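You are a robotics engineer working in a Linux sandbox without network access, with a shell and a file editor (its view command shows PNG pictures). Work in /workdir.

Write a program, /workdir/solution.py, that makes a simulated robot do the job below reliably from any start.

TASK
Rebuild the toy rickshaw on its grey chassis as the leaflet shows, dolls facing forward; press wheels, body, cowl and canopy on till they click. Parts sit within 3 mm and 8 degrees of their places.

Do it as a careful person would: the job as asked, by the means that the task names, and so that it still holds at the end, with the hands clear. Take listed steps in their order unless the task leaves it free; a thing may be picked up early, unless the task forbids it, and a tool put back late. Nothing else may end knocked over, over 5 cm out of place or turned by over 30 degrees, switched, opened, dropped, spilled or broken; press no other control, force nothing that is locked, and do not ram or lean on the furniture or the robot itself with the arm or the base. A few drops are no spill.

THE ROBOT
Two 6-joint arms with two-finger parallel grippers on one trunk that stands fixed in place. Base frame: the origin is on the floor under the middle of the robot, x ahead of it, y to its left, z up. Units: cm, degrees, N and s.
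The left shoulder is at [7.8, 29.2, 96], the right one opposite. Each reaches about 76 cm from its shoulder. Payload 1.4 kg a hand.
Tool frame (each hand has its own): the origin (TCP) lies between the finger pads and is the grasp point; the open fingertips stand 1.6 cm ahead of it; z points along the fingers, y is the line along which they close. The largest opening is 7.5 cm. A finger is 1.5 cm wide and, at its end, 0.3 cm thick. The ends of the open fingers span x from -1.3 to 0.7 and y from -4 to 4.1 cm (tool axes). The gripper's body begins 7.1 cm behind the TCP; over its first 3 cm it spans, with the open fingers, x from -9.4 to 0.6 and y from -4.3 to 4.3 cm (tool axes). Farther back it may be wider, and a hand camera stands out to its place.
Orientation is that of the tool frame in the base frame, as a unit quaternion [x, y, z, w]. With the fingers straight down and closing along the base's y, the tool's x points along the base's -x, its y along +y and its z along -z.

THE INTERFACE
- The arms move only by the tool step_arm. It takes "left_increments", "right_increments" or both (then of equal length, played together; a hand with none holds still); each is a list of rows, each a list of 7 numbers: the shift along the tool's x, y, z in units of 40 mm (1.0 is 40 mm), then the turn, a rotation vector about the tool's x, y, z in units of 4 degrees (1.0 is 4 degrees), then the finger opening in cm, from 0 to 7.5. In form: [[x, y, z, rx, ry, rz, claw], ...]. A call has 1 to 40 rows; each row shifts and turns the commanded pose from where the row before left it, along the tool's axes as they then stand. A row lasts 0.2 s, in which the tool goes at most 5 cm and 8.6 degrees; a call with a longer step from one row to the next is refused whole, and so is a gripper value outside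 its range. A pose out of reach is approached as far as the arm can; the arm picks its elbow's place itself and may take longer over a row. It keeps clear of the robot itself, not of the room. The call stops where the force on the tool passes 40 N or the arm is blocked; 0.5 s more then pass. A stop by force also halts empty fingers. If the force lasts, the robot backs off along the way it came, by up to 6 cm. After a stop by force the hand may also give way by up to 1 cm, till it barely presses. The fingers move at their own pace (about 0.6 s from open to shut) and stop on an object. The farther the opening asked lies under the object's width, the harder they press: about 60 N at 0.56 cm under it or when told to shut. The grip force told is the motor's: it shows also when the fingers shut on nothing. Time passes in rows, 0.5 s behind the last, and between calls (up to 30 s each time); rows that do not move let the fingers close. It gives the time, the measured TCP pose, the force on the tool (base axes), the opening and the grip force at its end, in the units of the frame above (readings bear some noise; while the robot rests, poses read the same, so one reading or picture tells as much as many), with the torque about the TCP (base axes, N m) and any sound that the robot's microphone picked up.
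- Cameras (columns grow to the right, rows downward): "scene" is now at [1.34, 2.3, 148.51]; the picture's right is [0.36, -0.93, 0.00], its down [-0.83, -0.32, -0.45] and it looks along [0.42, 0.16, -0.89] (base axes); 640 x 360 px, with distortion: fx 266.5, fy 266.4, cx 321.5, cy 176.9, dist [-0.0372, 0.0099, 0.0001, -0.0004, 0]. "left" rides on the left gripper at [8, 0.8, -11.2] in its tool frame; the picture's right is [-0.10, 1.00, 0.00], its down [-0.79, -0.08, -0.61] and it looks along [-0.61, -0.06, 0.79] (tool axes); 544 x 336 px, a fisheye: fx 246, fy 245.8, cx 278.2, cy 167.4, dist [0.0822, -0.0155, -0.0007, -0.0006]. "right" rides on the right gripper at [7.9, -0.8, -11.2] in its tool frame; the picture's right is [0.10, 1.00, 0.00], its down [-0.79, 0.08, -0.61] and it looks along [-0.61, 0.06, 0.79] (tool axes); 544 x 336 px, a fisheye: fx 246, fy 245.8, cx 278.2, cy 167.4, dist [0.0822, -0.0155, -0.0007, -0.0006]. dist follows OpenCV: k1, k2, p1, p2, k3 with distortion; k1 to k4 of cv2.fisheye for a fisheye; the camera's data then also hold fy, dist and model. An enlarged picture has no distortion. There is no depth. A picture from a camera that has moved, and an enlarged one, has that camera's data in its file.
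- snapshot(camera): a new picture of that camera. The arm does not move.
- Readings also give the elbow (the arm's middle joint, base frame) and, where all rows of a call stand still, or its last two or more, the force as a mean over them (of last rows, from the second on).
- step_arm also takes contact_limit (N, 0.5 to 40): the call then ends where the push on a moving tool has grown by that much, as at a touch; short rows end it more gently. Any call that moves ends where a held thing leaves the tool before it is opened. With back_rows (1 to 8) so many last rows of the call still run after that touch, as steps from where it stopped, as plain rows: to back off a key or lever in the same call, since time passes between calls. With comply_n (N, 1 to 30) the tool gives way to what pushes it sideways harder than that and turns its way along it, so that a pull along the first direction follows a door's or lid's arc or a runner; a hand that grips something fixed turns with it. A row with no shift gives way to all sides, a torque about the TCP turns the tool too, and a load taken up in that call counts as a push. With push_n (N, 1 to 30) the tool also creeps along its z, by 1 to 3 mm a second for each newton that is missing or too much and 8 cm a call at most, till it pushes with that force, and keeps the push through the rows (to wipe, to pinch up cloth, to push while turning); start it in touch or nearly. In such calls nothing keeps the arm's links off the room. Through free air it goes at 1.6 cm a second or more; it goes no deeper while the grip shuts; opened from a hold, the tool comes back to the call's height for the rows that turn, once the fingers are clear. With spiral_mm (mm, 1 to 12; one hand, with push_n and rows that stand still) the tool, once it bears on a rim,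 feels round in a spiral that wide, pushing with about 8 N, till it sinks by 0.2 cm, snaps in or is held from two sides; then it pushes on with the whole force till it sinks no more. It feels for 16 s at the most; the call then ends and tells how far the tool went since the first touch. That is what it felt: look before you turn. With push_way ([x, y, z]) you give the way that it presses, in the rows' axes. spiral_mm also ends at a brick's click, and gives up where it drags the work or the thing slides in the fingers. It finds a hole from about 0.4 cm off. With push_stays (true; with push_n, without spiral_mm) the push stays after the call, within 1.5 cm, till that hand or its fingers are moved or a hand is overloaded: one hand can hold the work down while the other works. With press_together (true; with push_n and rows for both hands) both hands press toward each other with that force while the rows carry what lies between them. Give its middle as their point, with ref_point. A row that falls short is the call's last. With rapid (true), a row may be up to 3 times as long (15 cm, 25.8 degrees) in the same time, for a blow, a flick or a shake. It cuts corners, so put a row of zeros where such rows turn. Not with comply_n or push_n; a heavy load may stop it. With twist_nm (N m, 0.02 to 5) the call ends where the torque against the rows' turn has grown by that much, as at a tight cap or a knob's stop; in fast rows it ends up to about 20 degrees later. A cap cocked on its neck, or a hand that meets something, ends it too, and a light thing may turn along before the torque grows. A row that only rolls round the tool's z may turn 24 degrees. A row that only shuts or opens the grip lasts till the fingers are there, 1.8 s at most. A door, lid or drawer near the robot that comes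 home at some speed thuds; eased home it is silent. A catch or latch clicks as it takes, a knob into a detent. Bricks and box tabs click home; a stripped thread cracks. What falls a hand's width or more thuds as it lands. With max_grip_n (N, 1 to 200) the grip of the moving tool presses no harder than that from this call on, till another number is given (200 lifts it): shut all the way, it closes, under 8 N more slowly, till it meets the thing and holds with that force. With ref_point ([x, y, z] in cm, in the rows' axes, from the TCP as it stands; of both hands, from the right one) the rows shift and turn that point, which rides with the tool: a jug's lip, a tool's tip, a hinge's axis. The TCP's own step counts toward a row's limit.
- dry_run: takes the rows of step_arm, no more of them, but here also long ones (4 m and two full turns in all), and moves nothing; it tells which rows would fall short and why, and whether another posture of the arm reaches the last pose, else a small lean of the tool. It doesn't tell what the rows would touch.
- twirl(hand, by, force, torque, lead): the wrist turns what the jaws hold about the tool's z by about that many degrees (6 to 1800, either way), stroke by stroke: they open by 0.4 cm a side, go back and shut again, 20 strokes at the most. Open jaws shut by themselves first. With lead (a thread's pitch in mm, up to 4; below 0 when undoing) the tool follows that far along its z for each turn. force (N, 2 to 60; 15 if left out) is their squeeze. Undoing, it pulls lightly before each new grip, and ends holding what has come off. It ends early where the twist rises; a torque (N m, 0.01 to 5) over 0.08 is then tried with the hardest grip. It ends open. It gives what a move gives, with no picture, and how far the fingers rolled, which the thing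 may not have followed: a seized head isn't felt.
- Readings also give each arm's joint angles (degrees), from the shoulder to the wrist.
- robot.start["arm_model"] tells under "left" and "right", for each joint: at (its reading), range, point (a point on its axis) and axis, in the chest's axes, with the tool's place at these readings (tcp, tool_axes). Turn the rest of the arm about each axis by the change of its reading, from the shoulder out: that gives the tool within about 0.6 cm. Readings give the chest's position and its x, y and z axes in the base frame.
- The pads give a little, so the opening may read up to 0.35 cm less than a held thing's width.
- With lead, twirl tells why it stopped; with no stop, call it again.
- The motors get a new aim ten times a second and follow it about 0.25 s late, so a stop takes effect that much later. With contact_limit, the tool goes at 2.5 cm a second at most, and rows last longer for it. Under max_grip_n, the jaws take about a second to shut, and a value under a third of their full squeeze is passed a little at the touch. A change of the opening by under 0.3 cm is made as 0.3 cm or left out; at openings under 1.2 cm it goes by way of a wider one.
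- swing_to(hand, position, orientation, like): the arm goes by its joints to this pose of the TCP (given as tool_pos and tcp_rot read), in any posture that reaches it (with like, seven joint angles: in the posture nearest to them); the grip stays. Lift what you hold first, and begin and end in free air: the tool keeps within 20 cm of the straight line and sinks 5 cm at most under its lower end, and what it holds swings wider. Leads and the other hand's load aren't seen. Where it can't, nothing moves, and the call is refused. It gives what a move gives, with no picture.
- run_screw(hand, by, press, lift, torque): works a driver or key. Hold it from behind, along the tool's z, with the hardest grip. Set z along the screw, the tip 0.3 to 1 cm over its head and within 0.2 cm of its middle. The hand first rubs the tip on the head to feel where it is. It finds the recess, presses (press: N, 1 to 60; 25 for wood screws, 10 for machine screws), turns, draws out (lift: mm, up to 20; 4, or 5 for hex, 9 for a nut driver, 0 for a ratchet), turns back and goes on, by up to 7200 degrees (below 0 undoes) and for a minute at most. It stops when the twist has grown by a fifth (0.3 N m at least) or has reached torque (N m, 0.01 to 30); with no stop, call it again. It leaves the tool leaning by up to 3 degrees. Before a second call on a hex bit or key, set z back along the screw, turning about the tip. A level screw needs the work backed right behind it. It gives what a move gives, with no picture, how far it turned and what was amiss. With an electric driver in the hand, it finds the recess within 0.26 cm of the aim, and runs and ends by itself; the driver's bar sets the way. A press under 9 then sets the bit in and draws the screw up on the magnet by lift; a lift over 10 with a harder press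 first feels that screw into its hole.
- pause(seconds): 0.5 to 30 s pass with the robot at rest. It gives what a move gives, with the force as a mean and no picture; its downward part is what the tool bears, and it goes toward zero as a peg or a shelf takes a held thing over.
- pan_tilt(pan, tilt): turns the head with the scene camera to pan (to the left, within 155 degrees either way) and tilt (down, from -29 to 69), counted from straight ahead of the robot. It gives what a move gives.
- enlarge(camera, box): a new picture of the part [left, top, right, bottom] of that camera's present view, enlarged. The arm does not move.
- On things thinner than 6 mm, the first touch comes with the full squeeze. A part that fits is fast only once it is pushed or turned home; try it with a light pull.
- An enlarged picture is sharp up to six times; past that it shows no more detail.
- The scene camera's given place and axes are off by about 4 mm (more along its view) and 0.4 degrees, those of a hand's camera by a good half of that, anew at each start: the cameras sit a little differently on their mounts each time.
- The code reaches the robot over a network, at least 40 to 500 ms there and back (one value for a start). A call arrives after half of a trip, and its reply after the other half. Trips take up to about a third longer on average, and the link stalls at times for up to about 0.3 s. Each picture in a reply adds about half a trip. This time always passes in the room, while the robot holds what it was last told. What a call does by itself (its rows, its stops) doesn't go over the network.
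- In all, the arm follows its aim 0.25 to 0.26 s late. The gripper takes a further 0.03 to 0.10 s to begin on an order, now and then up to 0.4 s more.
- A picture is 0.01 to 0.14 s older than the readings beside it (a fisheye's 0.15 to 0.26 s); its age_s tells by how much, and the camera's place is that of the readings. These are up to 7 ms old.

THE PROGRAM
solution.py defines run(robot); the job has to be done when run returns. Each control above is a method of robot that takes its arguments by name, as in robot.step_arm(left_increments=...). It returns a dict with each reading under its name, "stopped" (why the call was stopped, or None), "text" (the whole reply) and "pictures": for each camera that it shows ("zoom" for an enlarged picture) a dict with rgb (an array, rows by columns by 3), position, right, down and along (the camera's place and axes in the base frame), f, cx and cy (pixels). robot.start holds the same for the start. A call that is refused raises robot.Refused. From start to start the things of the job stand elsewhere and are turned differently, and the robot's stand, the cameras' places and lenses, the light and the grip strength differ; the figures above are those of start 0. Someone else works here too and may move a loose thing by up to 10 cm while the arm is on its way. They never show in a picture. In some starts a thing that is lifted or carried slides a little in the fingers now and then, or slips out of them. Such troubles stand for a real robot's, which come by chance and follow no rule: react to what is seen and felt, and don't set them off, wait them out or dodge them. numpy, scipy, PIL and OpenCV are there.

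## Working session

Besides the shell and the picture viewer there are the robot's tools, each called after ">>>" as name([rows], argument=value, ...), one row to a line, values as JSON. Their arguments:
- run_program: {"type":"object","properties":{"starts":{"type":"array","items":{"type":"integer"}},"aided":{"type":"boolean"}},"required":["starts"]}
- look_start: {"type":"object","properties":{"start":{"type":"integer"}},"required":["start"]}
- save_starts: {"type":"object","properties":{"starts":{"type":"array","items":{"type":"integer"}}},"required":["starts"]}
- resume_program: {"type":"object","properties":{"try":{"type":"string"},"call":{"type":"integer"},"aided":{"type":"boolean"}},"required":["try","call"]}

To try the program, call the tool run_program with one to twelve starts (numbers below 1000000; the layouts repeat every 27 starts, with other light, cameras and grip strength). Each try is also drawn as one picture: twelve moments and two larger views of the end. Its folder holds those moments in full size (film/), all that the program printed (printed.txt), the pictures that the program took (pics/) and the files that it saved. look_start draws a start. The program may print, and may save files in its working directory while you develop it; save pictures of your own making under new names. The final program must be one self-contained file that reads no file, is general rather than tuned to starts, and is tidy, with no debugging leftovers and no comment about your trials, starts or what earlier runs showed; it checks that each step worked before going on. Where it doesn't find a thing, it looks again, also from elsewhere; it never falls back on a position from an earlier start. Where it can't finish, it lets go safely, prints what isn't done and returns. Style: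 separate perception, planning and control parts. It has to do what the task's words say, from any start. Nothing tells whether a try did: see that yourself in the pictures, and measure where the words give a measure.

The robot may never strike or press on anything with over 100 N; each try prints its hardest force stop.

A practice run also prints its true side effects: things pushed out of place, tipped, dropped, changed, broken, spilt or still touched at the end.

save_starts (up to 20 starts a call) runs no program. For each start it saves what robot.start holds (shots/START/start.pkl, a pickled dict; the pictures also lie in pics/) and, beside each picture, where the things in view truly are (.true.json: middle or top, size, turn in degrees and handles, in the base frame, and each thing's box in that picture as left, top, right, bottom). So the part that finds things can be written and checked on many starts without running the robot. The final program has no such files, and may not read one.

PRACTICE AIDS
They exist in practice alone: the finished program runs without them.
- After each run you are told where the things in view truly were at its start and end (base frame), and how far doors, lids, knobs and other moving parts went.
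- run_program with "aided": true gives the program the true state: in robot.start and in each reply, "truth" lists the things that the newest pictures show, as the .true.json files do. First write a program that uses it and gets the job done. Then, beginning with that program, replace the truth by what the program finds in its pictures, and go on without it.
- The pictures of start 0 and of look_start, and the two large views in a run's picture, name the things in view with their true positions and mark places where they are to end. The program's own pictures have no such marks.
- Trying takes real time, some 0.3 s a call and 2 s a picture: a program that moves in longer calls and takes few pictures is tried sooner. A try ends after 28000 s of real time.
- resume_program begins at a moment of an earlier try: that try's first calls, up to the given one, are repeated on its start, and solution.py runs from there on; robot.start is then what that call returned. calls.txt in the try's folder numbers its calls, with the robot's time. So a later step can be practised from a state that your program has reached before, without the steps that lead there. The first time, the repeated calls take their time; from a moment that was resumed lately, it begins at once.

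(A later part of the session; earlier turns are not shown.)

```bash
cd /workdir; cat src/steps.py
```

```text
from collections import namedtuple
import numpy as np
from geo import *
from rig import *
from plan import *
from eyes import *

UNREAD_GIVE = 0.05  # cm by which two hands that push on each other yield for each newton, unknown to their motors
UNREAD_STRAIN = 0.08  # the share of a wrist's strain that bends it unknown to its motors
MOST_STRAIN = 10.8  # cm that a command may lie beyond the tool


class Seat(namedtuple("Seat", "carrier local depths clicks lead via flank top", defaults=[0, (), None, None])):
    """A part's place on another thing. It goes in along its own -z and may touch at the given depths before home.
    Down to the last of them it is led so far ahead along the carrier's x, to pass clear of what stands behind it.
    Where the fit is too tight to be hit, it is edged in to the last depth by way of some poses,
    or it is let go there, nudged at its flank till it sinks in, and pressed on its top."""

    @property
    def pose(self):
        return self.carrier.pose @ self.local

    def above(self, height, aside=(0, 0), led=True):
        return self.carrier.pose @ shift(self.lead * led) @ self.local @ shift(*aside, height)

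    def in_sight(self, thing):
        """The point and the radius of a picture that shows a part on its way in."""
        return apply(self.pose, thing.shape.middle * [1, 1, 0.5] + 0.5 * UP), max(thing.shape.reach + 1.5, 5)

    def offset(self, thing):
        """By how many cm and degrees a thing is off this place."""
        nearest = thing.shape.nearest_alike(self.pose, thing.pose)
        return norm(apply(nearest, thing.shape.middle) - thing.middle), angle_between(nearest, thing.pose)

    def holds(self, thing):
        cm, degrees = self.offset(thing)
        return thing.found and thing.parent is self.carrier and cm < 0.24 and degrees < 5.5


class Worker:
    """What the hands can do with a thing."""

    def __init__(self, rig, eyes):
        self.rig, self.eyes = rig, eyes

    def go(self, hand, goal, still=0, together=False):
        """Moves a hand through the room. Unless they work together, the other one makes way if it has to."""
        width, room, mate = max(hand.width, hand.claw), Room(hand), self.rig.other(hand)
        arrived = arm_spheres(hand, goal, hand.solve(goal)[0], width, room.load)
        hindered = min(gap_between(arrived, room.mate), 9 if mate.load is None else mate.load.shape.gap(mate.load.pose, arrived, 9)) < self.rig.berth - 0.5
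        for berth in (self.rig.berth, 9):
            route = Room(hand).route(goal, width, berth) if together or not hindered else None
            if route is None and not together:
                self.make_way(mate, arrived)
                route = Room(hand).route(goal, width, berth)
            route = route or Room(hand).route(goal, width, 3)
            if route is None:
                self.get_free(hand)
                route = Room(hand).route(goal, width, 1.5, 0.6)
            if route is None:
                raise Trouble(f"the {hand.side} hand has no free way")
            if not hand.move(*route, cm=3 if hand.load else 4, still=still):
                return
        self.rig.disturbed = True
        raise Trouble(f"the {hand.side} hand was stopped on its way")

    def get_free(self, hand):
        """Eases a hand out of a tight place."""
        way = Room(hand).way_out(hand.width)
        if way:
            hand.move(*way, cm=1)

    def make_way(self, hand, spheres):
        self.get_free(hand)
        outward = np.sign(hand.chain.base[1]) * hand.chain.signs[0]
        room = Room(hand)
        goals = [hand.chain.pose(room.raised(hand.joints + [outward * swing, 0, 0, 0, 0, 0], height))
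                 for swing in (15, 30, 45) for height in (1, 6, 14)]
        for goal in [*(goals if hand.load else []), self.parking(hand), *goals]:
            own = arm_spheres(hand, goal, hand.solve(goal)[0], hand.width, room.load)
            if gap_between(own, spheres) > self.rig.berth and room.gaps(goal, hand.width, room.load) > 1.5:
                route = room.route(goal, hand.width) or room.route(goal, hand.width, 3)
                if route:
                    hand.move(*route)
                    return

    def parking(self, hand):
        x, y, _ = hand.chain.base
        return shift(x + 20, y + 5 * np.sign(y), self.rig.level + 24) @ turn("y", 180)

    def view(self, hand, point, wish, distances=(18, 23, 29, 36, 44), keep_off=None):
        """Brings a hand's camera to where it sees a point, clear also of some spheres; tells whether it could."""
        room, later = Room(hand), Room(hand)
        if keep_off is not None:
            later.mate = np.vstack([later.mate, keep_off])
        for berth in (self.rig.berth, 3.5):
            for goal, _ in zip(viewpoints(hand, point, wish, distances, later, berth), range(4)):
                route = room.route(goal, max(hand.width, hand.claw), berth)
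                if route and not hand.move(*route, still=3):
                    return True
        return False

    def rise(self, hand, height=11):
        """Lifts a hand that is down among the things."""
        room = Room(hand)
        lack = height - room.heights(hand.tool.pose, hand.width)
        if lack > 1:
            hand.move(*(room.route(hand.chain.pose(room.raised(hand.joints, lack)), hand.width, 1.5) or [hand.tool.pose]))

    def back_off(self, hand, distance=3.5):
        hand.move(hand.tool.pose @ shift(z=-distance), cm=1.5, still=3)

    def hover(self, thing, step):
        """The grasp, drawn back till the fingers are well clear of the thing."""
        backs = step.grasp @ pose(np.outer(-np.arange(3, 8.0), UP))
        clear = thing.shape.gap(np.eye(4), hand_spheres(backs, step.hand.claw)) > 1.2
        return backs[np.argmax(clear) if clear.any() else -1]

    def neighbours(self, thing, within):
        return [other for other in self.rig.things if other.found and other is not thing and not other.holder
                and other.shape.reach < 10 and norm(other.middle - thing.middle) < within]

    def take(self, thing, step):
        hand = step.hand
        thing.failures.append((hand, step.grasp))
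        hand.claw = min(7.5, step.width + 2.4)
        self.go(hand, thing.pose @ self.hover(thing, step), still=3)
        radius = max(thing.shape.reach + 1.5, 5)
        seen = self.eyes.measure(hand, [thing, *self.neighbours(thing, radius + 1)], radius=radius)[0]
        if seen is False:
            thing.failures.pop()
            thing.found = False
            raise Trouble(f"the {thing.name} is not where it was")
        goal = thing.pose @ step.grasp
        if not seen or hand.solve(goal)[1] < 1 or Room(hand, thing.members).gaps(goal, step.width + TIGHT, table=False) < -0.1:
            return
        self.close_in(thing, step)
        thing.attach(hand.tool)
        thing.loosen(spread((0.08, 0.12, 0.05), 2, step.grasp))
        self.know_pinch(thing, step)
        thing.failures.pop()
        hand.move(shift(z=2.5) @ hand.tool.pose, cm=1.2, still=3)
        self.check_hold(thing)

    def close_in(self, thing, step):
        """From hovering to a grip that has the width of the pinch."""
        hand = step.hand
        hand.claw = opening = Room(hand, thing.members, alone=True).opening(thing.pose @ step.grasp, step.width)
        hand.move(thing.pose @ step.grasp @ shift(z=-2), cm=2, still=3, contact_limit=10)
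        self.eyes.measure(hand, [thing])
        goal = thing.pose @ step.grasp
        hand.creep(goal, 0.1, 5)
        if hand.miss(goal) < 0.35:
            hand.grip(0)
            hand.gripped = hand.width
            if abs(hand.width + PAD_GIVE - step.width) < 0.22:
                return
            hand.grip(opening)
        self.back_off(hand, 4.5)
        thing.loosen(spread(0.4, 6, pose(thing.shape.middle)))
        thing.found = bool(thing.holder) or len(thing.failures) % 2 == 1
        raise Trouble(f"the {thing.name} was not gripped as planned")

    def know_pinch(self, thing, step):
        """The pads have centred the thing between them and turned it square."""
        now = inv(thing.local)
        miss = pose_twist(inv(step.grasp) @ now)
        square = step.grasp @ twist_pose(miss * [1, 0, 1, 0, 1, 0])
        if thing.shape.round:
            axial = pose(square[:3, 3], frame_along(UP, square[:3, 1]))
            self.rig.belief.tell(step.hand.tool, thing, inv(square) @ axial, (1, 0.04, 1), (1, 20, 20), axial)
        else:
            self.rig.belief.tell(step.hand.tool, thing, np.eye(4), (1, 0.04, 1), (1, 20, 1.5), square)

    def check_hold(self, thing):
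        """Measures a thing in the hand; if it can't be made out there, it is put down to be sought anew."""
        picture = thing.holder.picture(thing.middle, thing.shape.reach + 1.5)
        seen = self.eyes.take_in(picture, thing.holder, thing)
        if seen is None:
            thing.loosen(thing.play(0.3, 6))
        elif not seen and not self.eyes.find_swung(picture, thing):
            self.let_down(thing)
            raise Trouble(f"the {thing.name} was not held as it should be")

    def let_down(self, thing):
        """Lowers a thing over a free spot till it touches, however it is held, and lets go of it."""
        hand, heights = thing.holder, np.arange(2 * thing.shape.reach + 1, 0.2, -0.4)
        spot = dropping_spot(hand, thing)
        if spot is None:
            raise Trouble(f"there is no room for the {thing.name}")
        self.go(hand, shift(z=heights[0]) @ spot, still=3)
        for height in heights[1:]:
            if not hand.creep(shift(z=height) @ spot, 0.25, 2):
                break
        thing.attach(self.rig.table)
        thing.found = False
        hand.grip(hand.width + 1.5)
        self.back_off(hand, 6)

    def put(self, thing, step):
        hand = step.hand
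        self.go(hand, shift(z=2.5) @ step.place @ inv(thing.local), still=3)
        self.may_have_slid(thing)
        self.check_hold(thing)
        goal = step.place @ inv(thing.local)
        if not hand.creep(shift(z=0.4) @ goal, 0.2, 2) and hand.miss(goal) > 0.65:
            hand.move(shift(z=4) @ hand.tool.pose, cm=1.5)
            self.rig.disturbed = True
            raise Trouble(f"something lies where the {thing.name} was to be put")
        free = hand.force
        for _ in range(6):
            aim = hand.aim
            self.rig.drive({hand: hand.steps_to_aim(shift(z=-0.15) @ aim)})
            if (hand.force - free)[2] > 2:
                break
        self.release(thing, self.rig.table, aim)
        thing.loosen(spread((0.1, 0.1, 0.05), 2, thing.upright_frame()))
        if self.eyes.measure(hand, [thing])[0] is False:
            thing.found = False
            raise Trouble(f"the {thing.name} is not where it was put")

    def may_have_slid(self, thing):
        thing.loosen(thing.play(0.06, 1.5))

    def release(self, thing, onto, aim):
        hand = thing.holder
        self.rig.drive({hand: hand.steps_to_aim(aim)})
        thing.attach(onto)
        hand.grip(Room(hand, thing.members, alone=True).opening(hand.tool.pose, hand.width + PAD_GIVE))
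        self.back_off(hand)

    def hand_over(self, thing, step):
        giver, taker = thing.holder, step.hand
        self.go(giver, step.place @ inv(thing.local), still=1)
        self.may_have_slid(thing)
        self.check_hold(thing)
        taker.claw = min(7.5, step.width + 2.0)
        thing.failures.append((taker, step.grasp))
        self.go(taker, thing.pose @ self.hover(thing, step), still=3, together=True)
        for hand in (taker, giver):
            self.eyes.measure(hand, [thing, self.rig.other(hand).tool], radius=thing.shape.reach + 3)
        self.close_in(thing, step)
        thing.failures.pop()
        thing.attach(taker.tool)
        giver.grip(giver.width + 0.8)
        self.back_off(giver, 4.5)
        thing.loosen(spread(0.1, 2.5, step.grasp))
        self.check_hold(thing)

    def bring(self, thing, purpose):
        """Gets a thing into a hand, held as a purpose needs it."""
        for _ in range(10):
            if not thing.found:
                raise Trouble(f"the {thing.name} is not found")
            hands = [hand for hand in self.rig.hands if hand.load in (None, thing)]
            step = Ways(self.rig, thing, purpose, hands).next_step()
            if step is None:
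                break
            if step.kind == "keep":
                return step.hand
            {"take": self.take, "put": self.put, "pass": self.hand_over}[step.kind](thing, step)
        return None

    def lay(self, thing, choices):
        """Puts a thing down at the best of some places; tells whether there was a way.
        Each choice holds places at which the thing lies alike, and their costs."""
        places = np.concatenate([places for places, _ in choices])

        def costs(hand, grasps):
            return np.vstack([visit_costs(hand, thing.shape, grasps, places) + extra[:, None] for places, extra in choices])

        hand = self.bring(thing, lambda hand, grasps: costs(hand, grasps).min(0))
        if hand:
            held = present_grasp(thing)
            left = Room(hand, alone=True).crowding(costs(hand, held)[:, 0], places @ held.pose, held.width.repeat(len(places)))
            if np.isfinite(left.min()):
                self.put(thing, Step("put", hand, held.pose[0], held.width[0], places[left.argmin()]))
                return True
        return False

    def set_aside(self, thing):
        """Puts a thing down on a free spot away from where it is, in whichever steady way it can, and best upright."""
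        choices = []
        for rest, steadiness in thing.shape.rests:
            places, costs = free_places(self.rig, thing, rest @ inv(thing.free_spin())) if steadiness >= 8 else ([], [])
            if len(places):
                near = norm(apply(places, thing.shape.middle) - thing.middle) < 12
                choices.append((places, costs + 6 * near + penalty(steadiness, 18, 8) + 3 * (rest[2, 2] < 0.9)))
        if not (choices and self.lay(thing, choices)):
            raise Trouble(f"the {thing.name} can't be put aside")

    def hindrance(self, thing, purpose):
        """A thing in a hand, or a loose one nearby, without which there would be a way."""
        for hand in self.rig.hands:
            if hand.load not in (None, thing):
                return hand.load
        for other in sorted(self.neighbours(thing, 16), key=lambda other: norm(other.middle - thing.middle)):
            if other.parent is self.rig.table and other.members == [other] and other.shape.pinches:
                other.found = False
                step = Ways(self.rig, thing, purpose, self.rig.hands).next_step()
                other.found = True
                if step:
                    return other
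        return None

    def fetch(self, thing, purpose):
        """Like `bring`, but what hinders is first put aside if there is no other way."""
        for _ in range(3):
            hand = self.bring(thing, purpose)
            hindrance = None if hand else self.hindrance(thing, purpose)
            if hindrance is None:
                break
            self.set_aside(hindrance)
        if hand is None:
            thing.found = bool(thing.holder)
            raise Trouble(f"no grasp of the {thing.name} will do")
        return hand

    def look_at_seat(self, hand, thing, seat):
        """Measures a part at its seat with both cameras; tells whether one of them saw it."""
        things = [*self.carriers(seat), thing]
        return any([self.eyes.measure(who, things, *seat.in_sight(thing))[-1] for who in (hand, self.rig.other(hand))])

    @staticmethod
    def carriers(seat):
        carrier = seat.carrier
        return [carrier.parent, carrier] if isinstance(carrier.parent, Thing) else [carrier]

    def line_up(self, thing, seat, aim):
        """From hovering over its seat, brings a thing to just short of its last touch, guided by both cameras.
        Tells whether it came there freely."""
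        hand = thing.holder

        def look():
            if not self.look_at_seat(hand, thing, seat):
                hand.move(seat.above(seat.depths[0] + 2.5) @ inv(thing.local), cm=1.5, still=3)
                thing.loosen(thing.play(0.6, 15))
                raise Trouble(f"the {thing.name} is not seen in the hand")

        self.may_have_slid(thing)
        look()
        for depth in seat.depths:
            edgewise = len(seat.via) and depth == seat.depths[-1]
            if not (self.edge_in(thing, seat) if edgewise else hand.creep(seat.above(depth + 0.35, aim) @ inv(thing.local), 0.2, 2)):
                return False
            for _ in range(3):
                look()
                goal = seat.above(depth + 0.15, aim, depth > seat.depths[-1]) @ inv(thing.local)
                aside = norm(((goal - hand.tool.pose)[:3, 3] @ seat.pose[:3, :3])[:2])
                if not hand.creep(goal, 0.055):
                    return False
                if aside < 0.15:
                    break
        return True

    def edge_in(self, thing, seat):
        """Lets one side of a part in first and leans it on the vehicle, which gives way, till the other side follows."""
        hand, free = thing.holder, thing.holder.force
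        stopped = hand.move(*(seat.pose @ seat.via @ inv(thing.local)), cm=0.12, degrees=1.5, still=2, contact_limit=14)
        self.jostled(seat, 0.25)
        return not stopped and (hand.force - free)[2] < 4.5

    def jostled(self, seat, cm):
        """The vehicle may have been pushed by so much at a seat."""
        base = self.carriers(seat)[0]
        base.loosen(spread((cm, cm, 0.03), (0.3, 0.3, 0.6 + 5 * cm), inv(base.pose) @ seat.pose))

    def push_home(self, hand, grasp, seat, aim, misses):
        """Pushes along the seat's axis in small steps and eases off again; tells whether the part went home.
        The hand steers against the give of its arm, unless the other one holds the carrier: then that one does.
        Where the part bears on the rim is added to `misses`."""
        holder, rig, depth = seat.carrier.holder, self.rig, seat.depths[-1]
        axis, free, clicks = seat.pose[:3, 2], hand.force, rig.clicks
        slack = {who: inv(who.tool.read) @ who.aim for who in (hand, holder) if who}
        anchor, home, push, strain, touches = holder and holder.tool.pose, False, 0, np.zeros(6), []
        height = (inv(seat.pose) @ hand.tool.pose @ inv(grasp))[2, 3]
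        for _ in range(40):
            astray = pose_twist(inv(hand.tool.pose) @ seat.above(height, aim, led=False) @ grasp)
            steering = 0.65 * (not holder or push < 2 and height > depth - 0.2)
            moves = {hand: hand.steps_to_aim(pose(-axis * (0.3 if push > 8 else 0.2)) @ hand.aim @ twist_pose(steering * astray))}
            if holder:
                lag = pose_twist(inv(holder.tool.pose) @ anchor) + UNREAD_STRAIN * strain
                moves[holder] = holder.steps_to_aim(holder.aim @ twist_pose(lag * (2 if push > 2.5 else 1)), 3)
            stopped = rig.drive(moves)
            push, (*aside, height) = (hand.force - free) @ axis, (inv(seat.pose) @ hand.tool.pose @ inv(grasp))[:3, 3]
            if holder:
                height, strain = height + UNREAD_GIVE * push, pose_twist(inv(holder.tool.read @ slack[holder]) @ holder.aim)
            if push > 1.5 and height > depth - 0.25:
                touches.append(aside)
            deep = height < max(0.3, 0.5 * depth)
            home = rig.clicks > clicks if seat.clicks else deep and push > (3 if height < 0.08 else 9)
            if home or stopped or norm(strain[:3]) > MOST_STRAIN or push > (33 if deep else 12 if height < depth - 0.25 else 6.5):
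                break
        self.ease_off(slack, lambda: (hand.force - free) @ axis < 0)
        misses += touches[:1]
        return home

    def ease_off(self, slack, is_eased):
        """Takes the commanded poses of some hands back, by stages, to the slack that they have without a load."""
        ends = {hand: hand.tool.read @ rest for hand, rest in slack.items()}
        for stages in range(int(max(norm((hand.aim - end)[:3, 3]) for hand, end in ends.items()) / 2.5) + 1, 0, -1):
            self.rig.drive({hand: hand.steps_to_aim(blend(hand.aim, end, 1 / stages)) for hand, end in ends.items()})
            if is_eased():
                break

    def withdraw(self, thing, seat):
        entered = (inv(seat.pose) @ thing.pose)[2, 3] < seat.depths[-1] + 0.1
        way = [seat.above(seat.depths[-1] + 0.6, led=False), seat.above(seat.depths[0] + 0.9)]
        thing.holder.move(*(way[0 if entered else 1:] @ inv(thing.local)), cm=1, still=3)
        self.jostled(seat, 0.1)

    def insert(self, thing, seat):
        """Brings a held thing into its seat and lets go of it."""
        hand, rig, misses = thing.holder, self.rig, []
        self.go(hand, seat.above(seat.depths[0] + 1.6) @ inv(thing.local), still=3, together=True)
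        clicks, cramps = rig.clicks, rig.cramps
        for _ in range(8):
            aim = likeliest_aim(misses)
            home = self.line_up(thing, seat, aim) and self.push_home(hand, inv(thing.local), seat, aim, misses)
            if rig.clicks > clicks if seat.clicks else home:
                self.release(thing, seat.carrier, hand.aim)
                self.jostled(seat, 0.08)
                if seat.clicks and rig.clicks <= clicks:
                    thing.attach(rig.table)
                    thing.found = False
                    raise Trouble(f"the {thing.name} came off again")
                return
            self.withdraw(thing, seat)
            if hand.solve(seat.above(0) @ inv(thing.local))[1] < 1:
                raise Trouble(f"the place of the {thing.name} has moved out of reach")
            if rig.cramps > cramps and not seat.carrier.holder:
                raise Trouble("the arms are too near each other")
        thing.failures.append((hand, inv(thing.local)))
        raise Trouble(f"the {thing.name} does not go home")

    def drop_in(self, thing, seat):
        """Lets a part go on the rim of its seat and nudges it with the open fingers till it sinks in."""
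        hand, feet = thing.holder, thing.shape.corners[thing.shape.corners[:, 2] < 0.01]
        self.go(hand, seat.above(seat.depths[0] + 1.6) @ inv(thing.local), still=3, together=True)
        if not self.line_up(thing, seat, (0.7 * seat.lead, 0)):
            self.withdraw(thing, seat)
            raise Trouble(f"the {thing.name} meets something on its way down")
        flanking, width = pose(seat.flank, inv(thing.local)[:3, :3]) @ shift(z=-1), hand.width
        thing.attach(seat.carrier)
        hand.grip(width + 1.3)
        for nudge in (0.1, 0.15, 0.2, 0.25, None):
            thing.loosen(spread(0.2, (4, 3, 1)))
            self.jostled(seat, 0.03)
            thing.found = self.look_at_seat(hand, thing, seat)
            off = inv(seat.pose) @ thing.pose
            sunk, roll = apply(off, feet)[:, 2].max() < 0.44, np.degrees(off[2, 1])
            if sunk or abs(roll) < 1.3 or not (thing.found and nudge):
                break
            level = seat.pose @ shift(y=apply(off, seat.flank)[1])
            hand.move(level @ flanking, cm=0.7, still=1)
            hand.move(level @ shift(y=np.sign(roll) * ((hand.width - width) / 2 + nudge)) @ flanking, cm=0.1, still=1)
            hand.move(level @ flanking, cm=0.3, still=2)
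        hand.move(shift(z=4) @ hand.tool.pose, cm=1.2, still=3)
        if not (thing.found and sunk and norm(off[:2, 3]) < 0.27):
            raise Trouble(f"the {thing.name} does not sink into its place")

    def press_on(self, hand, thing, seat):
        """Presses a part that lies in its seat home with the fingertips."""
        tips = pose(axes=(inv(seat.pose) @ hand.tool.pose)[:3, :3]) @ shift(*-FINGERTIP)
        top = Seat(seat.carrier, seat.local @ pose(seat.top), (1.0,), True)
        hand.grip(3)
        hand.move(top.above(1.6) @ tips, cm=1.5, still=3)
        home = hand.creep(top.above(0.7) @ tips, 0.15) and self.push_home(hand, tips, top, (0, 0), [])
        hand.move(top.above(3) @ tips, cm=0.7, still=3)
        self.jostled(seat, 0.3)
        if not home:
            thing.loosen(spread(0.1, 1))
            raise Trouble(f"the {thing.name} does not click")
```

```bash
cd /workdir; cat src/job.py
```

```text
from collections import Counter
import numpy as np
from geo import *
from scout import *

DECK = 1.2
BODY_AT, COWL_AT, CANOPY_AT = shift(3.52, 0, DECK), shift(12.01, 0, DECK), shift(6.33, 0, DECK + 2.7)
WHEELS_AT = [shift(x, side * y, 0.7) @ turn("x", -90 * side) for x, y in ((2.82, 2.56), (14.73, 0.42)) for side in (1, -1)]
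BODY_VIA = np.array([shift(0, y, z) @ turn("x", roll) for y, z, roll in ((0.3, 1.5, 0), (0.3, 1.25, 7), (-0.15, 1.25, 7), (-0.3, 0.98, 0))])
MOUNTS = dict(  # for each part in the leaflet's order, what makes up its Seat
    body=("chassis", BODY_AT, (1.35, 0.8), True, 0, BODY_VIA),
    cowl=("chassis", COWL_AT, (0.8,), True),
    seat=("chassis", shift(8.89, 0, DECK), (0.73,), False),
    bench=("chassis", BODY_AT @ shift(-1.24, 0, 0.9), (2.3, 0.6), False, 0.2),
    handlebar=("chassis", COWL_AT @ shift(-0.9, 0, 2.68), (0.98,), False),
    driver=("seat", shift(z=1.99), (0.8,), False, 0.25),
    passenger=("bench", shift(z=1.3), (0.8,), False, 0.3),
    canopy=("chassis", CANOPY_AT, (2.3, 0.62), True, -0.25, (), (-3.2, 0, 4), (-2, 0, 5.61)),
    suitcase=("chassis", CANOPY_AT @ shift(-1.75, 0, 5.61), (0.8,), False))
SPINNERS = "handlebar", "driver", "passenger"
PARTS = dict(chassis=CHASSIS, body=BODY, cowl=COWL, seat=SEAT, bench=BENCH, handlebar=HANDLEBAR, driver=DRIVER,
             passenger=PASSENGER, canopy=CANOPY, suitcase=SUITCASE)


class Job:
    """Builds the rickshaw in the leaflet's order."""

    def __init__(self, robot):
        self.rig = rig = Rig(robot)
        self.eyes = Eyes(rig)
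        self.worker = Worker(rig, self.eyes)
        self.parts = {name: Thing(rig, name, shape) for name, shape in PARTS.items()}
        self.wheels = [Thing(rig, "wheel", WHEEL) for _ in WHEELS_AT]
        self.chassis = self.parts["chassis"]
        self.scout = Scout(rig, self.eyes, self.worker)
        self.stationed = False

    def steps_left(self, possible=True):
        """What is still to do, in its order: a label, a method and its arguments. What the canopy covers is not possible."""
        rig, mounted = self.rig, sum(wheel not in self.rig.things for wheel in self.wheels)
        names = list(MOUNTS)[list(MOUNTS).index("canopy") if possible and self.is_mounted("canopy") else 0:]
        return [*[("look around", self.look_around)] * (rig.site is None),
                *((f"mount wheel {n + 1}", self.mount_wheel, at) for n, at in enumerate(WHEELS_AT) if n >= mounted),
                *[("stand the chassis on its wheels", self.station)] * (not self.is_standing()),
                *((f"mount the {name}", self.mount, name) for name in names if not self.is_mounted(name))]

    def is_standing(self):
        return self.stationed and not self.chassis.holder and self.chassis.pose[2, 2] > 0.95

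    def seat_of(self, name):
        carrier, *rest = MOUNTS[name]
        return Seat(self.parts[carrier], *rest)

    def is_mounted(self, name):
        thing, seat = self.parts[name], self.seat_of(name)
        return thing not in self.rig.things if seat.clicks else seat.holds(thing)

    def run(self):
        tries, smooth = Counter(), True
        while self.steps_left() and tries[self.steps_left()[0][0]] < 7:
            label = self.steps_left()[0][0]
            tries[label] += 1
            smooth = self.attempt(label, smooth, tries[label])
        self.finish()

    def attempt(self, label, smooth, count):
        """Does the next step, after a new look if the last one went wrong; tells whether this one went well."""
        try:
            if not smooth and self.rig.site is not None:
                thorough, self.rig.disturbed = self.rig.disturbed or count in (3, 5), False
                self.review()
                self.scout.search(thorough)
                self.stationed &= count != 4 or norm((self.chassis.middle - self.rig.site[:3, 3])[:2]) < 6
            for _, action, *arguments in self.steps_left()[:1]:
                action(*arguments)
            self.rig.cramps = 0
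            return True
        except Trouble as trouble:
            print(f"Trying to {label}: {trouble}")
            return False

    def finish(self):
        """Puts down what is still held, takes the hands away and tells how things stand."""
        left, worker = [label for label, *_ in self.steps_left(possible=False)], self.worker
        for action in (worker.set_aside, worker.let_down, None):
            for hand in self.rig.hands:
                try:
                    if action is None:
                        worker.go(hand, worker.parking(hand))
                    elif hand.load:
                        action(hand.load)
                except Trouble as trouble:
                    print(f"Clearing the {hand.side} hand: {trouble}")
        print("Not done: " + ", ".join(left) if left else "The rickshaw is built.")

    def look_around(self):
        for hand in self.rig.hands:
            self.eyes.know_fingers(hand)
        self.scout.survey()
        self.choose_site()

    def choose_site(self):
        """Ranks the places for the vehicle, also by how many parts can be brought there without a new grasp."""
        places, costs = sites(self.rig, self.chassis)
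        if not len(places):
            raise Trouble("there is no free place on the table")
        for name, (carrier, local, *_) in MOUNTS.items():
            thing = self.parts[name]
            if thing.found and thing.parent is self.rig.table and carrier == "chassis":
                seats = places @ shift(-7.5, 0, 1.05) @ local @ turn("z", np.arange(0, 360, 360 / thing.shape.alike))[:, None]
                costs = costs + carrying_costs(self.rig, thing, seats).min(0)
        order = np.argsort(costs)[:60]
        self.rig.site = places[order[0]]
        return places[order], costs[order]

    def station(self):
        """Stands the vehicle on its wheels where both hands reach it."""
        places, costs = self.choose_site()
        rest = min((rest for rest, _ in self.chassis.shape.rests), key=lambda rest: -rest[2, 2])
        if not self.worker.lay(self.chassis, [(places @ rest, 2 * (costs - costs[0]))]):
            raise Trouble("the chassis can't be stood on its wheels")
        self.rig.site, self.stationed = pose(self.chassis.middle * [1, 1, 0] + self.rig.level * UP), True

    def merge(self, thing, seat):
        """A part that has clicked on is from now on a piece of the chassis."""
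        self.chassis.shape = self.chassis.shape.joined(thing.shape, seat.local)
        self.rig.things.remove(thing)

    def mount_wheel(self, local):
        rig, worker, chassis = self.rig, self.worker, self.chassis
        seat = Seat(chassis, local, (0.8,), True, 0.4 * (abs(local[1, 3]) < 1))
        loose = [wheel for wheel in self.wheels if wheel in rig.things]
        wheel = min(loose, key=lambda wheel: (not wheel.holder, not wheel.found, norm(wheel.middle - rig.site[:3, 3])))
        presser = rig.other(chassis.holder) if chassis.holder else rig.hands[
            distances_out(rig, np.array([wheel.middle for wheel in loose])).sum(1).argmin()]
        holder = rig.other(presser)
        for _ in range(3):
            worker.fetch(chassis, lambda hand, grasps: holding_costs(grasps, local) + (0 if hand is holder else np.inf))
            worker.fetch(wheel, lambda hand, grasps: pressing_costs(grasps) + (0 if hand is presser else np.inf))
            if chassis.holder:
                break
        else:
            raise Trouble("the chassis and a wheel can't be held at once")
        options = []
        for spin in turn("z", np.arange(0, 360, 30) - heading(inv(wheel.local)[:3, 1])):
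            holding, pressing = inv(local @ spin) @ inv(chassis.local), inv(wheel.local)
            gap = gap_between(hand_spheres(pressing, presser.width + 0.8), hand_spheres(holding, holder.width))
            found = gap > 0.4 and meeting(rig, (holder, holding, holder.width), (presser, shift(z=1) @ pressing, presser.width), 45, 4)
            if found:
                options.append((found[0] + penalty(gap, 1.2, 0.4) + 3 * (local @ spin @ pressing)[0, 1] ** 2, spin, found[1] @ holding))
        if not options:
            wheel.failures.append((presser, inv(wheel.local)))
            worker.set_aside(wheel)
            raise Trouble("the hands can't meet")
        _, spin, holding = min(options, key=lambda option: option[0])
        seat = seat._replace(local=local @ spin)
        worker.go(holder, holding, still=3)
        worker.may_have_slid(chassis)
        worker.check_hold(chassis)
        worker.insert(wheel, seat)
        self.merge(wheel, seat)

    def mount(self, name):
        worker, thing, seat = self.worker, self.parts[name], self.seat_of(name)
        for part in self.chassis.members[1:]:
            if part is not thing and self.seat_of(part.name).clicks:
                worker.set_aside(part)
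        seats = [seat._replace(local=seat.local @ turn("z", spin)) for spin in (0, 180)[:thing.shape.alike]]
        if thing.shape.round and thing.found and not thing.holder:
            self.scout.face(thing)
        hand = worker.fetch(thing, lambda hand, grasps: np.min([mounting_costs(hand, thing, grasps, seat) for seat in seats], 0))
        seat = min(seats, key=lambda seat: mounting_costs(hand, thing, present_grasp(thing), seat)[0])
        worker.go(hand, seat.above(seat.depths[0] + 2.5) @ inv(thing.local), still=1)
        self.post_watcher(thing, seat)
        if seat.top is None:
            worker.insert(thing, seat)
        else:
            worker.drop_in(thing, seat)
            self.check_seats(*map(self.parts.get, SPINNERS))
            worker.press_on(hand, thing, seat)
        if seat.clicks:
            self.merge(thing, seat)
        else:
            thing.loosen(spread(0.1, 2, pose(thing.shape.middle)))
            self.rig.belief.tell(seat.carrier, thing, seat.local, (0.04, 0.04, 0.02), (0.7, 0.7, 60))
        if len(self.chassis.members) > 1:
            self.check_seats(self.parts["handlebar"] if seat.clicks else thing)

    def post_watcher(self, thing, seat):
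        """Has the free hand look at a seat from across the sight of the one that holds the part."""
        hand, depths = thing.holder, seat.depths
        tools = seat.pose @ pose(np.outer([0, depths[0] + 1.6], UP)) @ inv(thing.local)
        point, watcher = apply(seat.pose, 0.8 * UP), self.rig.other(hand)
        own = unit((point - apply(tools[0], hand.camera.local[:3, 3])) * [1, 1, 0])
        points = apply(seat.above(depths[-1]), thing.shape.corners[::1 + len(thing.shape.corners) // 16])
        screens = [(hand.tool.shape, shift(z=depths[-1]) @ tools[0]), *((part.shape, part.pose) for part in self.chassis.members)]
        self.worker.view(watcher, point, lambda sights: 5 * ((sights @ own) ** 2 + sights[:, 2] ** 2) + 6 * hidden(points, sights, screens),
                         keep_off=np.vstack(arm_spheres(hand, tools, hand.solve(tools)[0], hand.width + SPARE, hand.load_spheres())))
        self.worker.may_have_slid(thing)
        self.worker.check_hold(thing)
        if not any(self.eyes.measure(who, self.chassis.members, self.chassis.middle, 10)[0] for who in (watcher, hand)):
            self.chassis.found = False
            raise Trouble("the chassis is not where it was")

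    def check_seats(self, *things, hands=None):
        """Sees whether loose parts sit as they should, and whether those that can spin have kept their places."""
        concerned, unseen = {*things, *map(self.parts.get, SPINNERS)}, set(things)
        loose = [part for part in self.chassis.members[1:] if part in concerned and not self.seat_of(part.name).clicks]
        for thing in things:
            if thing in unseen:
                views = [(hand, hand.picture(*self.seat_of(thing.name).in_sight(thing))) for hand in hands or self.rig.hands]
                views = [(hand, picture) for hand, picture in views if self.eyes.take_in(picture, hand, self.chassis) is not False]
                for part in loose:
                    spins = part.name in SPINNERS
                    part.loosen(spread(0.02, (0.5, 0.5, 7 if spins else 1)))
                    seen = self.eyes.verify(views, part, spread(0.3, (5, 5, 35 if spins else 5), pose(part.shape.middle)))
                    part.found &= seen is not False
                    unseen -= {part} if seen is not None else set()
        for part in loose:
            if not self.is_mounted(part.name):
                raise Trouble(f"the {part.name} does not sit right")
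        return not unseen

    def review(self):
        """Looks from other sides whether parts that went missing at their seats are in them after all."""
        for name in MOUNTS if self.is_standing() and self.chassis.found else ():
            thing, seat = self.parts[name], self.seat_of(name)
            if thing.found or thing.parent is None or seat.clicks or not seat.carrier.found or seat.offset(thing)[0] > 6:
                continue
            thing.place(seat.carrier, seat.local, spread(0.04, (0.7, 0.7, 5)))
            thing.found = True
            hands = [hand for hand in self.rig.hands if self.scout.peer(hand, thing)]
            try:
                thing.found = bool(hands) and self.check_seats(thing, hands=hands)
            except Trouble as trouble:
                print(f"Looking at the vehicle: {trouble}")


def holding_costs(grasps, wheel_at):
    """How well grasps of the chassis suit the pressing on of a wheel."""
    tools, costs = grasps.pose, np.full(len(grasps.pose), np.inf)
    fit = np.flatnonzero((np.abs(tools[:, 2, 2]) > 0.8) & (np.abs(tools[:, 1, 1]) > 0.95))
    spheres = hand_spheres(tools[fit], grasps.width[fit])
    gaps = np.min([WHEEL.gap(wheel_at @ shift(z=height), spheres) for height in (0, 1, 2, 3)], 0)
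    axle = apply(inv(tools[fit]), wheel_at[:3, 3])
    costs[fit] = penalty(gaps, 0.8, 0.25) + 2 * penalty(-norm(axle - UP), -2, -4.5) + 2 * (axle[:, 0] < 0) + 12 * (1 - np.abs(tools[fit, 2, 2]))
    return costs


def pressing_costs(grasps):
    """How well grasps of a wheel suit pressing it on: from the spokes' side, with the fingers short of its back."""
    clear = lowest(hand_spheres(grasps.pose, grasps.width)) > 0.02
    return np.where(clear & (lean(grasps.pose) < 50), (lean(grasps.pose) / 22) ** 2, np.inf)


def carrying_costs(rig, thing, seats):
    """What it costs, beyond the cheapest grasp, to bring a thing straight from where it lies to each seat."""
    grasps, totals, least = grasps_of(thing.shape), [], np.inf
    for hand in rig.hands:
        costs = visit_costs(hand, thing.shape, grasps, thing.pose[None])[0] + grasps.cost
        best = np.argsort(costs)[:40]
        tools = seats[..., None, :, :] @ grasps.pose[best]
        totals.append((costs[best] + reach_cost(hand, tools, shift(z=3) @ tools, tools @ shift(z=-3.5))).min(-1))
        least = min(least, costs.min())
    return np.minimum(np.min(totals, 0) - least, Ways.PUT) if np.isfinite(least) else np.zeros(seats.shape[:-2])


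def mounting_costs(hand, thing, grasps, seat):
    """How well grasps suit bringing a part down on its seat."""
    tools = seat.pose @ grasps.pose
    costs = reach_cost(hand, tools, shift(z=seat.depths[0] + 1.6) @ tools, tools @ shift(z=-3.5))
    costs = np.where(lean(tools) < 80, costs + (lean(tools) / (25 if seat.clicks else 45)) ** 2, np.inf)
    if seat.top is not None:
        astride = (grasps.width > 5) & (np.abs(grasps.pose[:, 1, 1]) > 0.95) & (lean(tools) < 45)
        later = (seat.pose @ pose(point, grasps.pose[:, :3, :3]) @ shift(*-FINGERTIP) for point in (seat.flank, seat.top + 3 * UP))
        costs = np.where(astride, costs + reach_cost(hand, *later), np.inf)
    return Room(hand, [thing], alone=True).crowding(costs, tools, grasps.width)
```

```bash
cd /workdir; cat src/rig.py src/eyes.py
```

```text
import itertools
import numpy as np
from geo import *
from kin import *
from belief import *
from parts import *
from plan import moved, GROUND


class Trouble(Exception):
    """A step did not go as it should."""


class Thing(Frame):
    """Something with a shape that lies on the table, sits on another thing or is in a hand."""

    def __init__(self, rig, name, shape):
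        super().__init__(rig.belief, None, np.eye(4), 0, 0)
        self.rig, self.name, self.shape = rig, name, shape
        self.found, self.sure, self.failures = False, True, []
        rig.things.append(self)

    @property
    def middle(self):
        return apply(self.pose, self.shape.middle)

    @property
    def holder(self):
        """The hand that carries it, if any."""
        if isinstance(self.parent, Thing):
            return self.parent.holder
        return next((hand for hand in self.rig.hands if hand.tool is self.parent), None)

    @property
    def members(self):
        """The thing and all that sits on it."""
        return [self, *(m for thing in self.rig.things if thing.parent is self and thing.found for m in thing.members)]

    def upright_frame(self):
        """A frame at its middle with the room's axes, in its own frame."""
        return inv(self.pose) @ pose(self.middle)

    def play(self, cm, degrees):
        """The covariance of a slide by about so much, between the pads or on what it stands on."""
        if isinstance(self.parent, Wrist):
            return spread((cm, cm / 5, cm), (degrees / 4, degrees, degrees / 4), inv(self.local))
        return spread((cm, cm, cm / 4), (degrees / 4, degrees / 4, degrees), self.upright_frame())

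    def free_spin(self):
        """The turn of a round thing about its axis that lines its x-z plane up with how it lies or is held."""
        if not self.shape.round or not (self.holder or abs(self.pose[2, 2]) < 0.7):
            return np.eye(4)
        return turn("z", heading(self.local[1]) - 90 if self.holder else heading(self.pose[2]))

    def misses(self, hand, grasps):
        """What it costs that grasps like these have failed before."""
        return sum((4.0 * (who is hand) * ((angle_between(grasps, failed) < 20) & (norm((grasps - failed)[:, :3, 3]) < 1.2))
                    for who, failed in self.failures), np.zeros(len(grasps)))


class Hand:
    """One arm with its gripper and camera. Poses given to it are true poses, as far as the belief knows them."""

    def __init__(self, rig, side):
        self.rig, self.side, start = rig, side, rig.reply
        self.chain, self.lens = Chain(start, side), Picture(start["pictures"][side])
        self.tool = Wrist(rig.belief, self.chain, *self.reading())
        self.mount = inv(self.tool.read) @ self.lens.pose
        self.camera = Frame(rig.belief, self.tool, self.mount, 0.25, 0.3)
        self.aim, self.claw, self.gripped = self.tool.read, min(7.5, self.width), 0.0
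        self.tool.shape = gripper(round(self.width, 2))

    def reading(self):
        reply = self.rig.reply
        read = pose(reply[self.side + "_tool_pos"], Rotation.from_quat(reply[self.side + "_tcp_rot"]).as_matrix())
        return read, np.array(reply[self.side + "_joint angles"])[JOINTS]

    @property
    def width(self):
        return self.rig.reply[self.side + "_width"]

    @property
    def force(self):
        return np.array(self.rig.reply[self.side + "_contact_force"])

    @property
    def joints(self):
        """The true joint angles."""
        return self.tool.true_joints

    @property
    def load(self):
        return next((thing for thing in self.rig.things if thing.parent is self.tool), None)

    def load_spheres(self):
        if self.load is None:
            return None
        return np.vstack([moved(inv(self.tool.pose) @ member.pose, member.shape.skin) for member in self.load.members])

    def solve(self, goal):
        """The true joint angles of a pose, and how far the motors are from their ends there."""
        joints = self.chain.inverse(goal)
        return joints, self.chain.leeway(joints - np.degrees(self.tool.errors[:6]))

    def steps(self, poses, cm=4.0, degrees=8.0):
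        """Steps that lead through poses by no more than so much each."""
        way = [self.tool.read, *map(self.tool.as_read, poses)]
        marks = np.cumsum([0] + [max(norm((b - a)[:3, 3]) / cm, angle_between(a, b) / degrees, 1e-6)
                                 for a, b in zip(way, way[1:])])
        stops = np.interp(np.linspace(0, marks[-1], int(np.ceil(marks[-1])) + 1), marks, np.arange(len(way)))
        legs = np.minimum(stops.astype(int), len(way) - 2)
        way = [blend(way[leg], way[leg + 1], stop - leg) for leg, stop in zip(legs, stops)]
        return [pose_twist(inv(a) @ b) for a, b in zip(way, way[1:])]

    def steps_to_aim(self, aim, cm=1.0):
        """Steps that bring the commanded pose to `aim`, wherever the tool is."""
        count = int(max(norm((aim - self.aim)[:3, 3]) / cm, angle_between(aim, self.aim) / 6)) + 1
        way = [blend(self.aim, aim, s) for s in np.linspace(0, 1, count + 1)]
        return [pose_twist(inv(a) @ b) for a, b in zip(way, way[1:])]

    def move(self, *poses, cm=4.0, degrees=8.0, still=0, **options):
        return self.rig.drive({self: self.steps(poses, cm, degrees)}, still, **options)

    def miss(self, goal):
        return apart(goal, self.tool.pose)

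    def creep(self, goal, within, tries=4):
        """Moves up to a pose till the readings say that the tool is there; tells whether nothing was in the way."""
        free = self.force
        for _ in range(tries):
            if self.miss(goal) < within:
                break
            slack = inv(self.tool.read) @ self.aim
            stopped = self.move(goal, cm=1, degrees=4, still=2, contact_limit=8)
            if stopped or abs(self.force - free)[2] > 3.2 or norm(self.force - free) > 7:
                self.rig.drive({self: self.steps_to_aim(self.tool.read @ slack)})
                return False
        return self.miss(goal) < 0.3

    def grip(self, width):
        self.claw = min(width, 7.5)
        self.rig.drive({self: []}, 1)

    def rest(self):
        """Waits till the arm is still; stretched out, it swings on after a move."""
        for _ in range(5):
            before = self.tool.read
            self.rig.call("pause", seconds=0.5)
            if apart(before, self.tool.read) < 0.05:
                break

    def picture(self, point=None, radius=None):
        """A picture taken at rest: the whole view, or what lies within `radius` of a point, enlarged."""
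        if self.joints[2] < 48:
            self.rest()
        if point is None:
            return Picture(self.rig.call("snapshot", camera=self.side)["pictures"][self.side])
        local = apply(inv(self.camera.pose), point)
        half = np.clip(1.05 * self.lens.focal[0] * np.arctan(radius / norm(local)), 45, 167)
        middle = np.clip(self.lens.pixels(local), half, self.lens.size - half)
        box = [int(v) for v in (*(middle - half), *(middle + half))]
        return Picture(self.rig.call("enlarge", camera=self.side, box=box)["pictures"]["zoom"])


class Rig:
    """The robot, and what is believed about it and the things."""

    def __init__(self, robot):
        self.robot, self.reply, self.belief, self.things = robot, robot.start, Belief(), []
        self.hands = [Hand(self, side) for side in ("left", "right")]
        self.table = Frame(self.belief, None, shift(z=USUAL_TABLE_HEIGHT), (0, 0, 1.5), 0)
        self.ground = np.minimum(GROUND[..., 0] - 32, 52 - np.abs(GROUND[..., 1]))
        self.site, self.clicks, self.disturbed, self.fences = None, 0, False, [(UNSEEN, self.table.pose)]
        self.cramps = 0  # how often the robot has lately found its arms too near each other

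    def other(self, hand):
        return self.hands[hand is self.hands[0]]

    @property
    def level(self):
        return self.table.pose[2, 3]

    @property
    def berth(self):
        """How far the arms keep apart where they can."""
        return min(5.5 + self.cramps, 8.5)

    @property
    def scenery(self):
        free = [thing for thing in self.things if thing.found and not isinstance(thing.parent, Thing)]
        return [*(member for thing in free for member in thing.members), *(hand.tool for hand in self.hands)]

    def call(self, control, ways=(), **arguments):
        """Uses a control and takes in its readings; `ways` are the hands with the poses that they are to pass."""
        try:
            reply = getattr(self.robot, control)(**arguments)
        except self.robot.Refused as refusal:
            raise Trouble(f"{control} was refused: {refusal}")
        cramped = "meet the other arm" in reply["text"] or any(not np.any(span) for key, span in reply.items() if "allow a turn" in key)
        self.reply = {**self.reply, **reply, "stopped": reply.get("stopped") or cramped or "out of reach" in reply["text"]}
        self.cramps += cramped
        heard = str(reply.get("heard"))
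        self.clicks += ("snap" in heard or "click" in heard) - ("pop" in heard)
        for hand in self.hands if "left_tool_pos" in reply else ():
            hand.tool.moved_to(*hand.reading(), () if self.reply["stopped"] else dict(ways).get(hand, ()))
            hand.tool.shape = gripper(round(hand.width, 2))
        return self.reply

    def drive(self, moves, still=0, **options):
        """Plays the steps of one hand or of both together, then some still rows. Tells why it stopped, if it did."""
        count, stopped = max(map(len, moves.values())) + still, None
        moves = {hand: np.vstack([*steps, np.zeros((count - len(steps), 6))]) for hand, steps in moves.items()}
        for start in range(0, count, 40):
            rows, shifts = {}, {}
            for hand, steps in moves.items():
                steps = steps[start:start + 40]
                rows[hand.side + "_increments"] = [[*row, float(hand.claw)] for row in (steps / ROW_UNITS).tolist()]
                shifts[hand] = np.array(list(itertools.accumulate(map(twist_pose, steps), np.matmul)))
            ways = [(hand, hand.tool.read @ shifts[hand]) for hand in moves]
            stopped = self.call("step_arm", ways, **rows, **options)["stopped"]
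            for hand in moves:
                hand.aim = hand.tool.read if stopped else hand.aim @ shifts[hand][-1]
            self._mind_loads(moves, stopped)
            if stopped:
                break
        return stopped

    def _mind_loads(self, moving, stopped):
        """Notes what has slipped out of a hand."""
        for hand in self.hands:
            thing = hand.load
            left = hand in moving and len(moving) == 1 and "left the tool" in str(stopped)
            if thing and hand.claw == 0 and (left or hand.width < max(hand.gripped - 0.9, hand.gripped / 2)):
                thing.attach(self.table)
                thing.found = False
                raise Trouble(f"the {thing.name} slipped out of the {hand.side} hand")


USUAL_TABLE_HEIGHT = 74.0
ROW_UNITS = np.repeat([4, np.radians(4)], 3)
import numpy as np
from geo import *
from rig import *
from plan import *


class Eyes:
    """Measures things in the hands' pictures and tells the belief."""

    def __init__(self, rig):
        self.rig = rig

    def others(self, hand, thing):
        view = inv(hand.camera.pose)
        return [(other.shape, view @ other.pose) for other in self.rig.scenery if other is not thing]

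    def fit(self, picture, hand, thing, extra=0, start=None):
        doubt = self.rig.belief.doubt(hand.camera, thing) + FIT_NOISE + extra
        problem = picture, thing.shape, inv(hand.camera.pose) @ thing.pose, doubt, self.others(hand, thing)
        return best_fit(*problem) if start is None else Fit(*problem, start, 0.06)

    def take_in(self, picture, hand, thing):
        """Fits a thing where it is believed to be; one that is free to shift, also a little beside that.
        Tells whether it was seen there; None if it should be hidden."""
        fit = first = self.fit(picture, hand, thing)
        if fit.extent < 1.5:
            return None
        free = isinstance(thing, Thing) and not isinstance(thing.parent, Thing)
        leeway, least = (0.25, 4), 0.55
        for wider in ((0.25, 4), (0.9, 12)) if free else ():
            if fit.agreement < 0.85:
                second = self.fit(picture, hand, thing, self.shifts(hand, thing, *wider)[2])
                if second.extent > 0.7 * first.extent and second.agreement > fit.agreement + 0.1 + 0.7 / second.extent:
                    fit, leeway, least = second, wider, 0.68
        if fit.agreement < least or fit.extent < 1.5:
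            return False
        if free and (fit is not first or fit.surprise > 3.5):
            fit = self.allow_for(fit, hand, thing, leeway)
        self.rig.belief.absorb(hand.camera, thing, fit)
        return True

    @staticmethod
    def shifts(hand, thing, cm, degrees):
        """The covariances of a slide of the thing and of a sway of the hand, and what both do to the view."""
        slide, sway = thing.play(cm, degrees), spread(cm / 3, degrees / 6) * (thing.holder is not hand)
        lever = adjoint(inv(thing.pose) @ hand.tool.pose)
        return slide, sway, slide + lever @ sway @ lever.T

    def allow_for(self, fit, hand, thing, leeway):
        """Loosens the belief just enough to explain a fit, and fits anew from there."""
        slide, sway, both = self.shifts(hand, thing, *leeway)
        doubt = self.rig.belief.doubt(hand.camera, thing) + FIT_NOISE
        share = next((s for s in 0.5 ** np.arange(7, 0, -1) if fit.twist @ np.linalg.solve(doubt + s * both, fit.twist) < 8), 1)
        thing.loosen(share * slide)
        hand.tool.loosen(share * sway)
        return self.fit(fit.picture, hand, thing, start=fit.pose)

    def verify(self, views, thing, play):
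        """Tests in pictures of both hands whether a thing has kept its place, or lies clearly better within some play.
        Tells whether it was seen; None if too little of it shows."""
        near = [self.fit(picture, hand, thing) for hand, picture in views]
        weights = [fit.extent * (fit.extent > 1.5) for fit in near]
        if sum(weights) < 4:
            return None
        stays = np.average([fit.agreement for fit in near], weights=weights)
        if stays < 0.85:
            wide = [self.fit(picture, hand, thing, play) for hand, picture in views]
            if np.average([fit.agreement * (fit.extent > 0.7 * weight) for fit, weight in zip(wide, weights)], weights=weights) > max(stays + 0.12, 0.62):
                thing.loosen(play)
            elif stays < 0.5:
                return False
        for index in np.argsort(weights)[::-1]:
            self.take_in(views[index][1], views[index][0], thing)
        return True

    def find_swung(self, picture, thing):
        """Seeks a held thing that has swung about the line between the pads; tells whether it was found."""
        hand, play = thing.holder, thing.play(0.3, 6)
        pivot, seen = inv(thing.local) @ shift(z=1), inv(hand.camera.pose) @ thing.pose
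        doubt, others = self.rig.belief.doubt(hand.camera, thing) + FIT_NOISE + play, self.others(hand, thing)
        fits = [best_fit(picture, thing.shape, seen @ swing, doubt, others) for swing in pivot @ turn("y", np.arange(-90, 91, 10)) @ inv(pivot)]
        fit = max(fits, key=lambda fit: fit.agreement - 1 / (fit.extent + 0.1))
        if fit.agreement < 0.68 or fit.extent < 3:
            return False
        thing.reframe(inv(seen) @ fit.guess)
        thing.loosen(thing.play(0.3, 6))
        self.rig.belief.absorb(hand.camera, thing, fit)
        return True

    def measure(self, hand, things, point=None, radius=None):
        """Takes an enlarged picture about the first thing, or a point, and tells which things were seen in it."""
        point = things[0].middle if point is None else point
        picture = hand.picture(point, radius or things[0].shape.reach + 1.5)
        return [self.take_in(picture, hand, thing) for thing in things]

    def know_fingers(self, hand):
        """Finds how the camera sits on the hand."""
        return self.measure(hand, [hand.tool], apply(hand.tool.pose, (0, 0, -0.5)), 6.5)[0]
```

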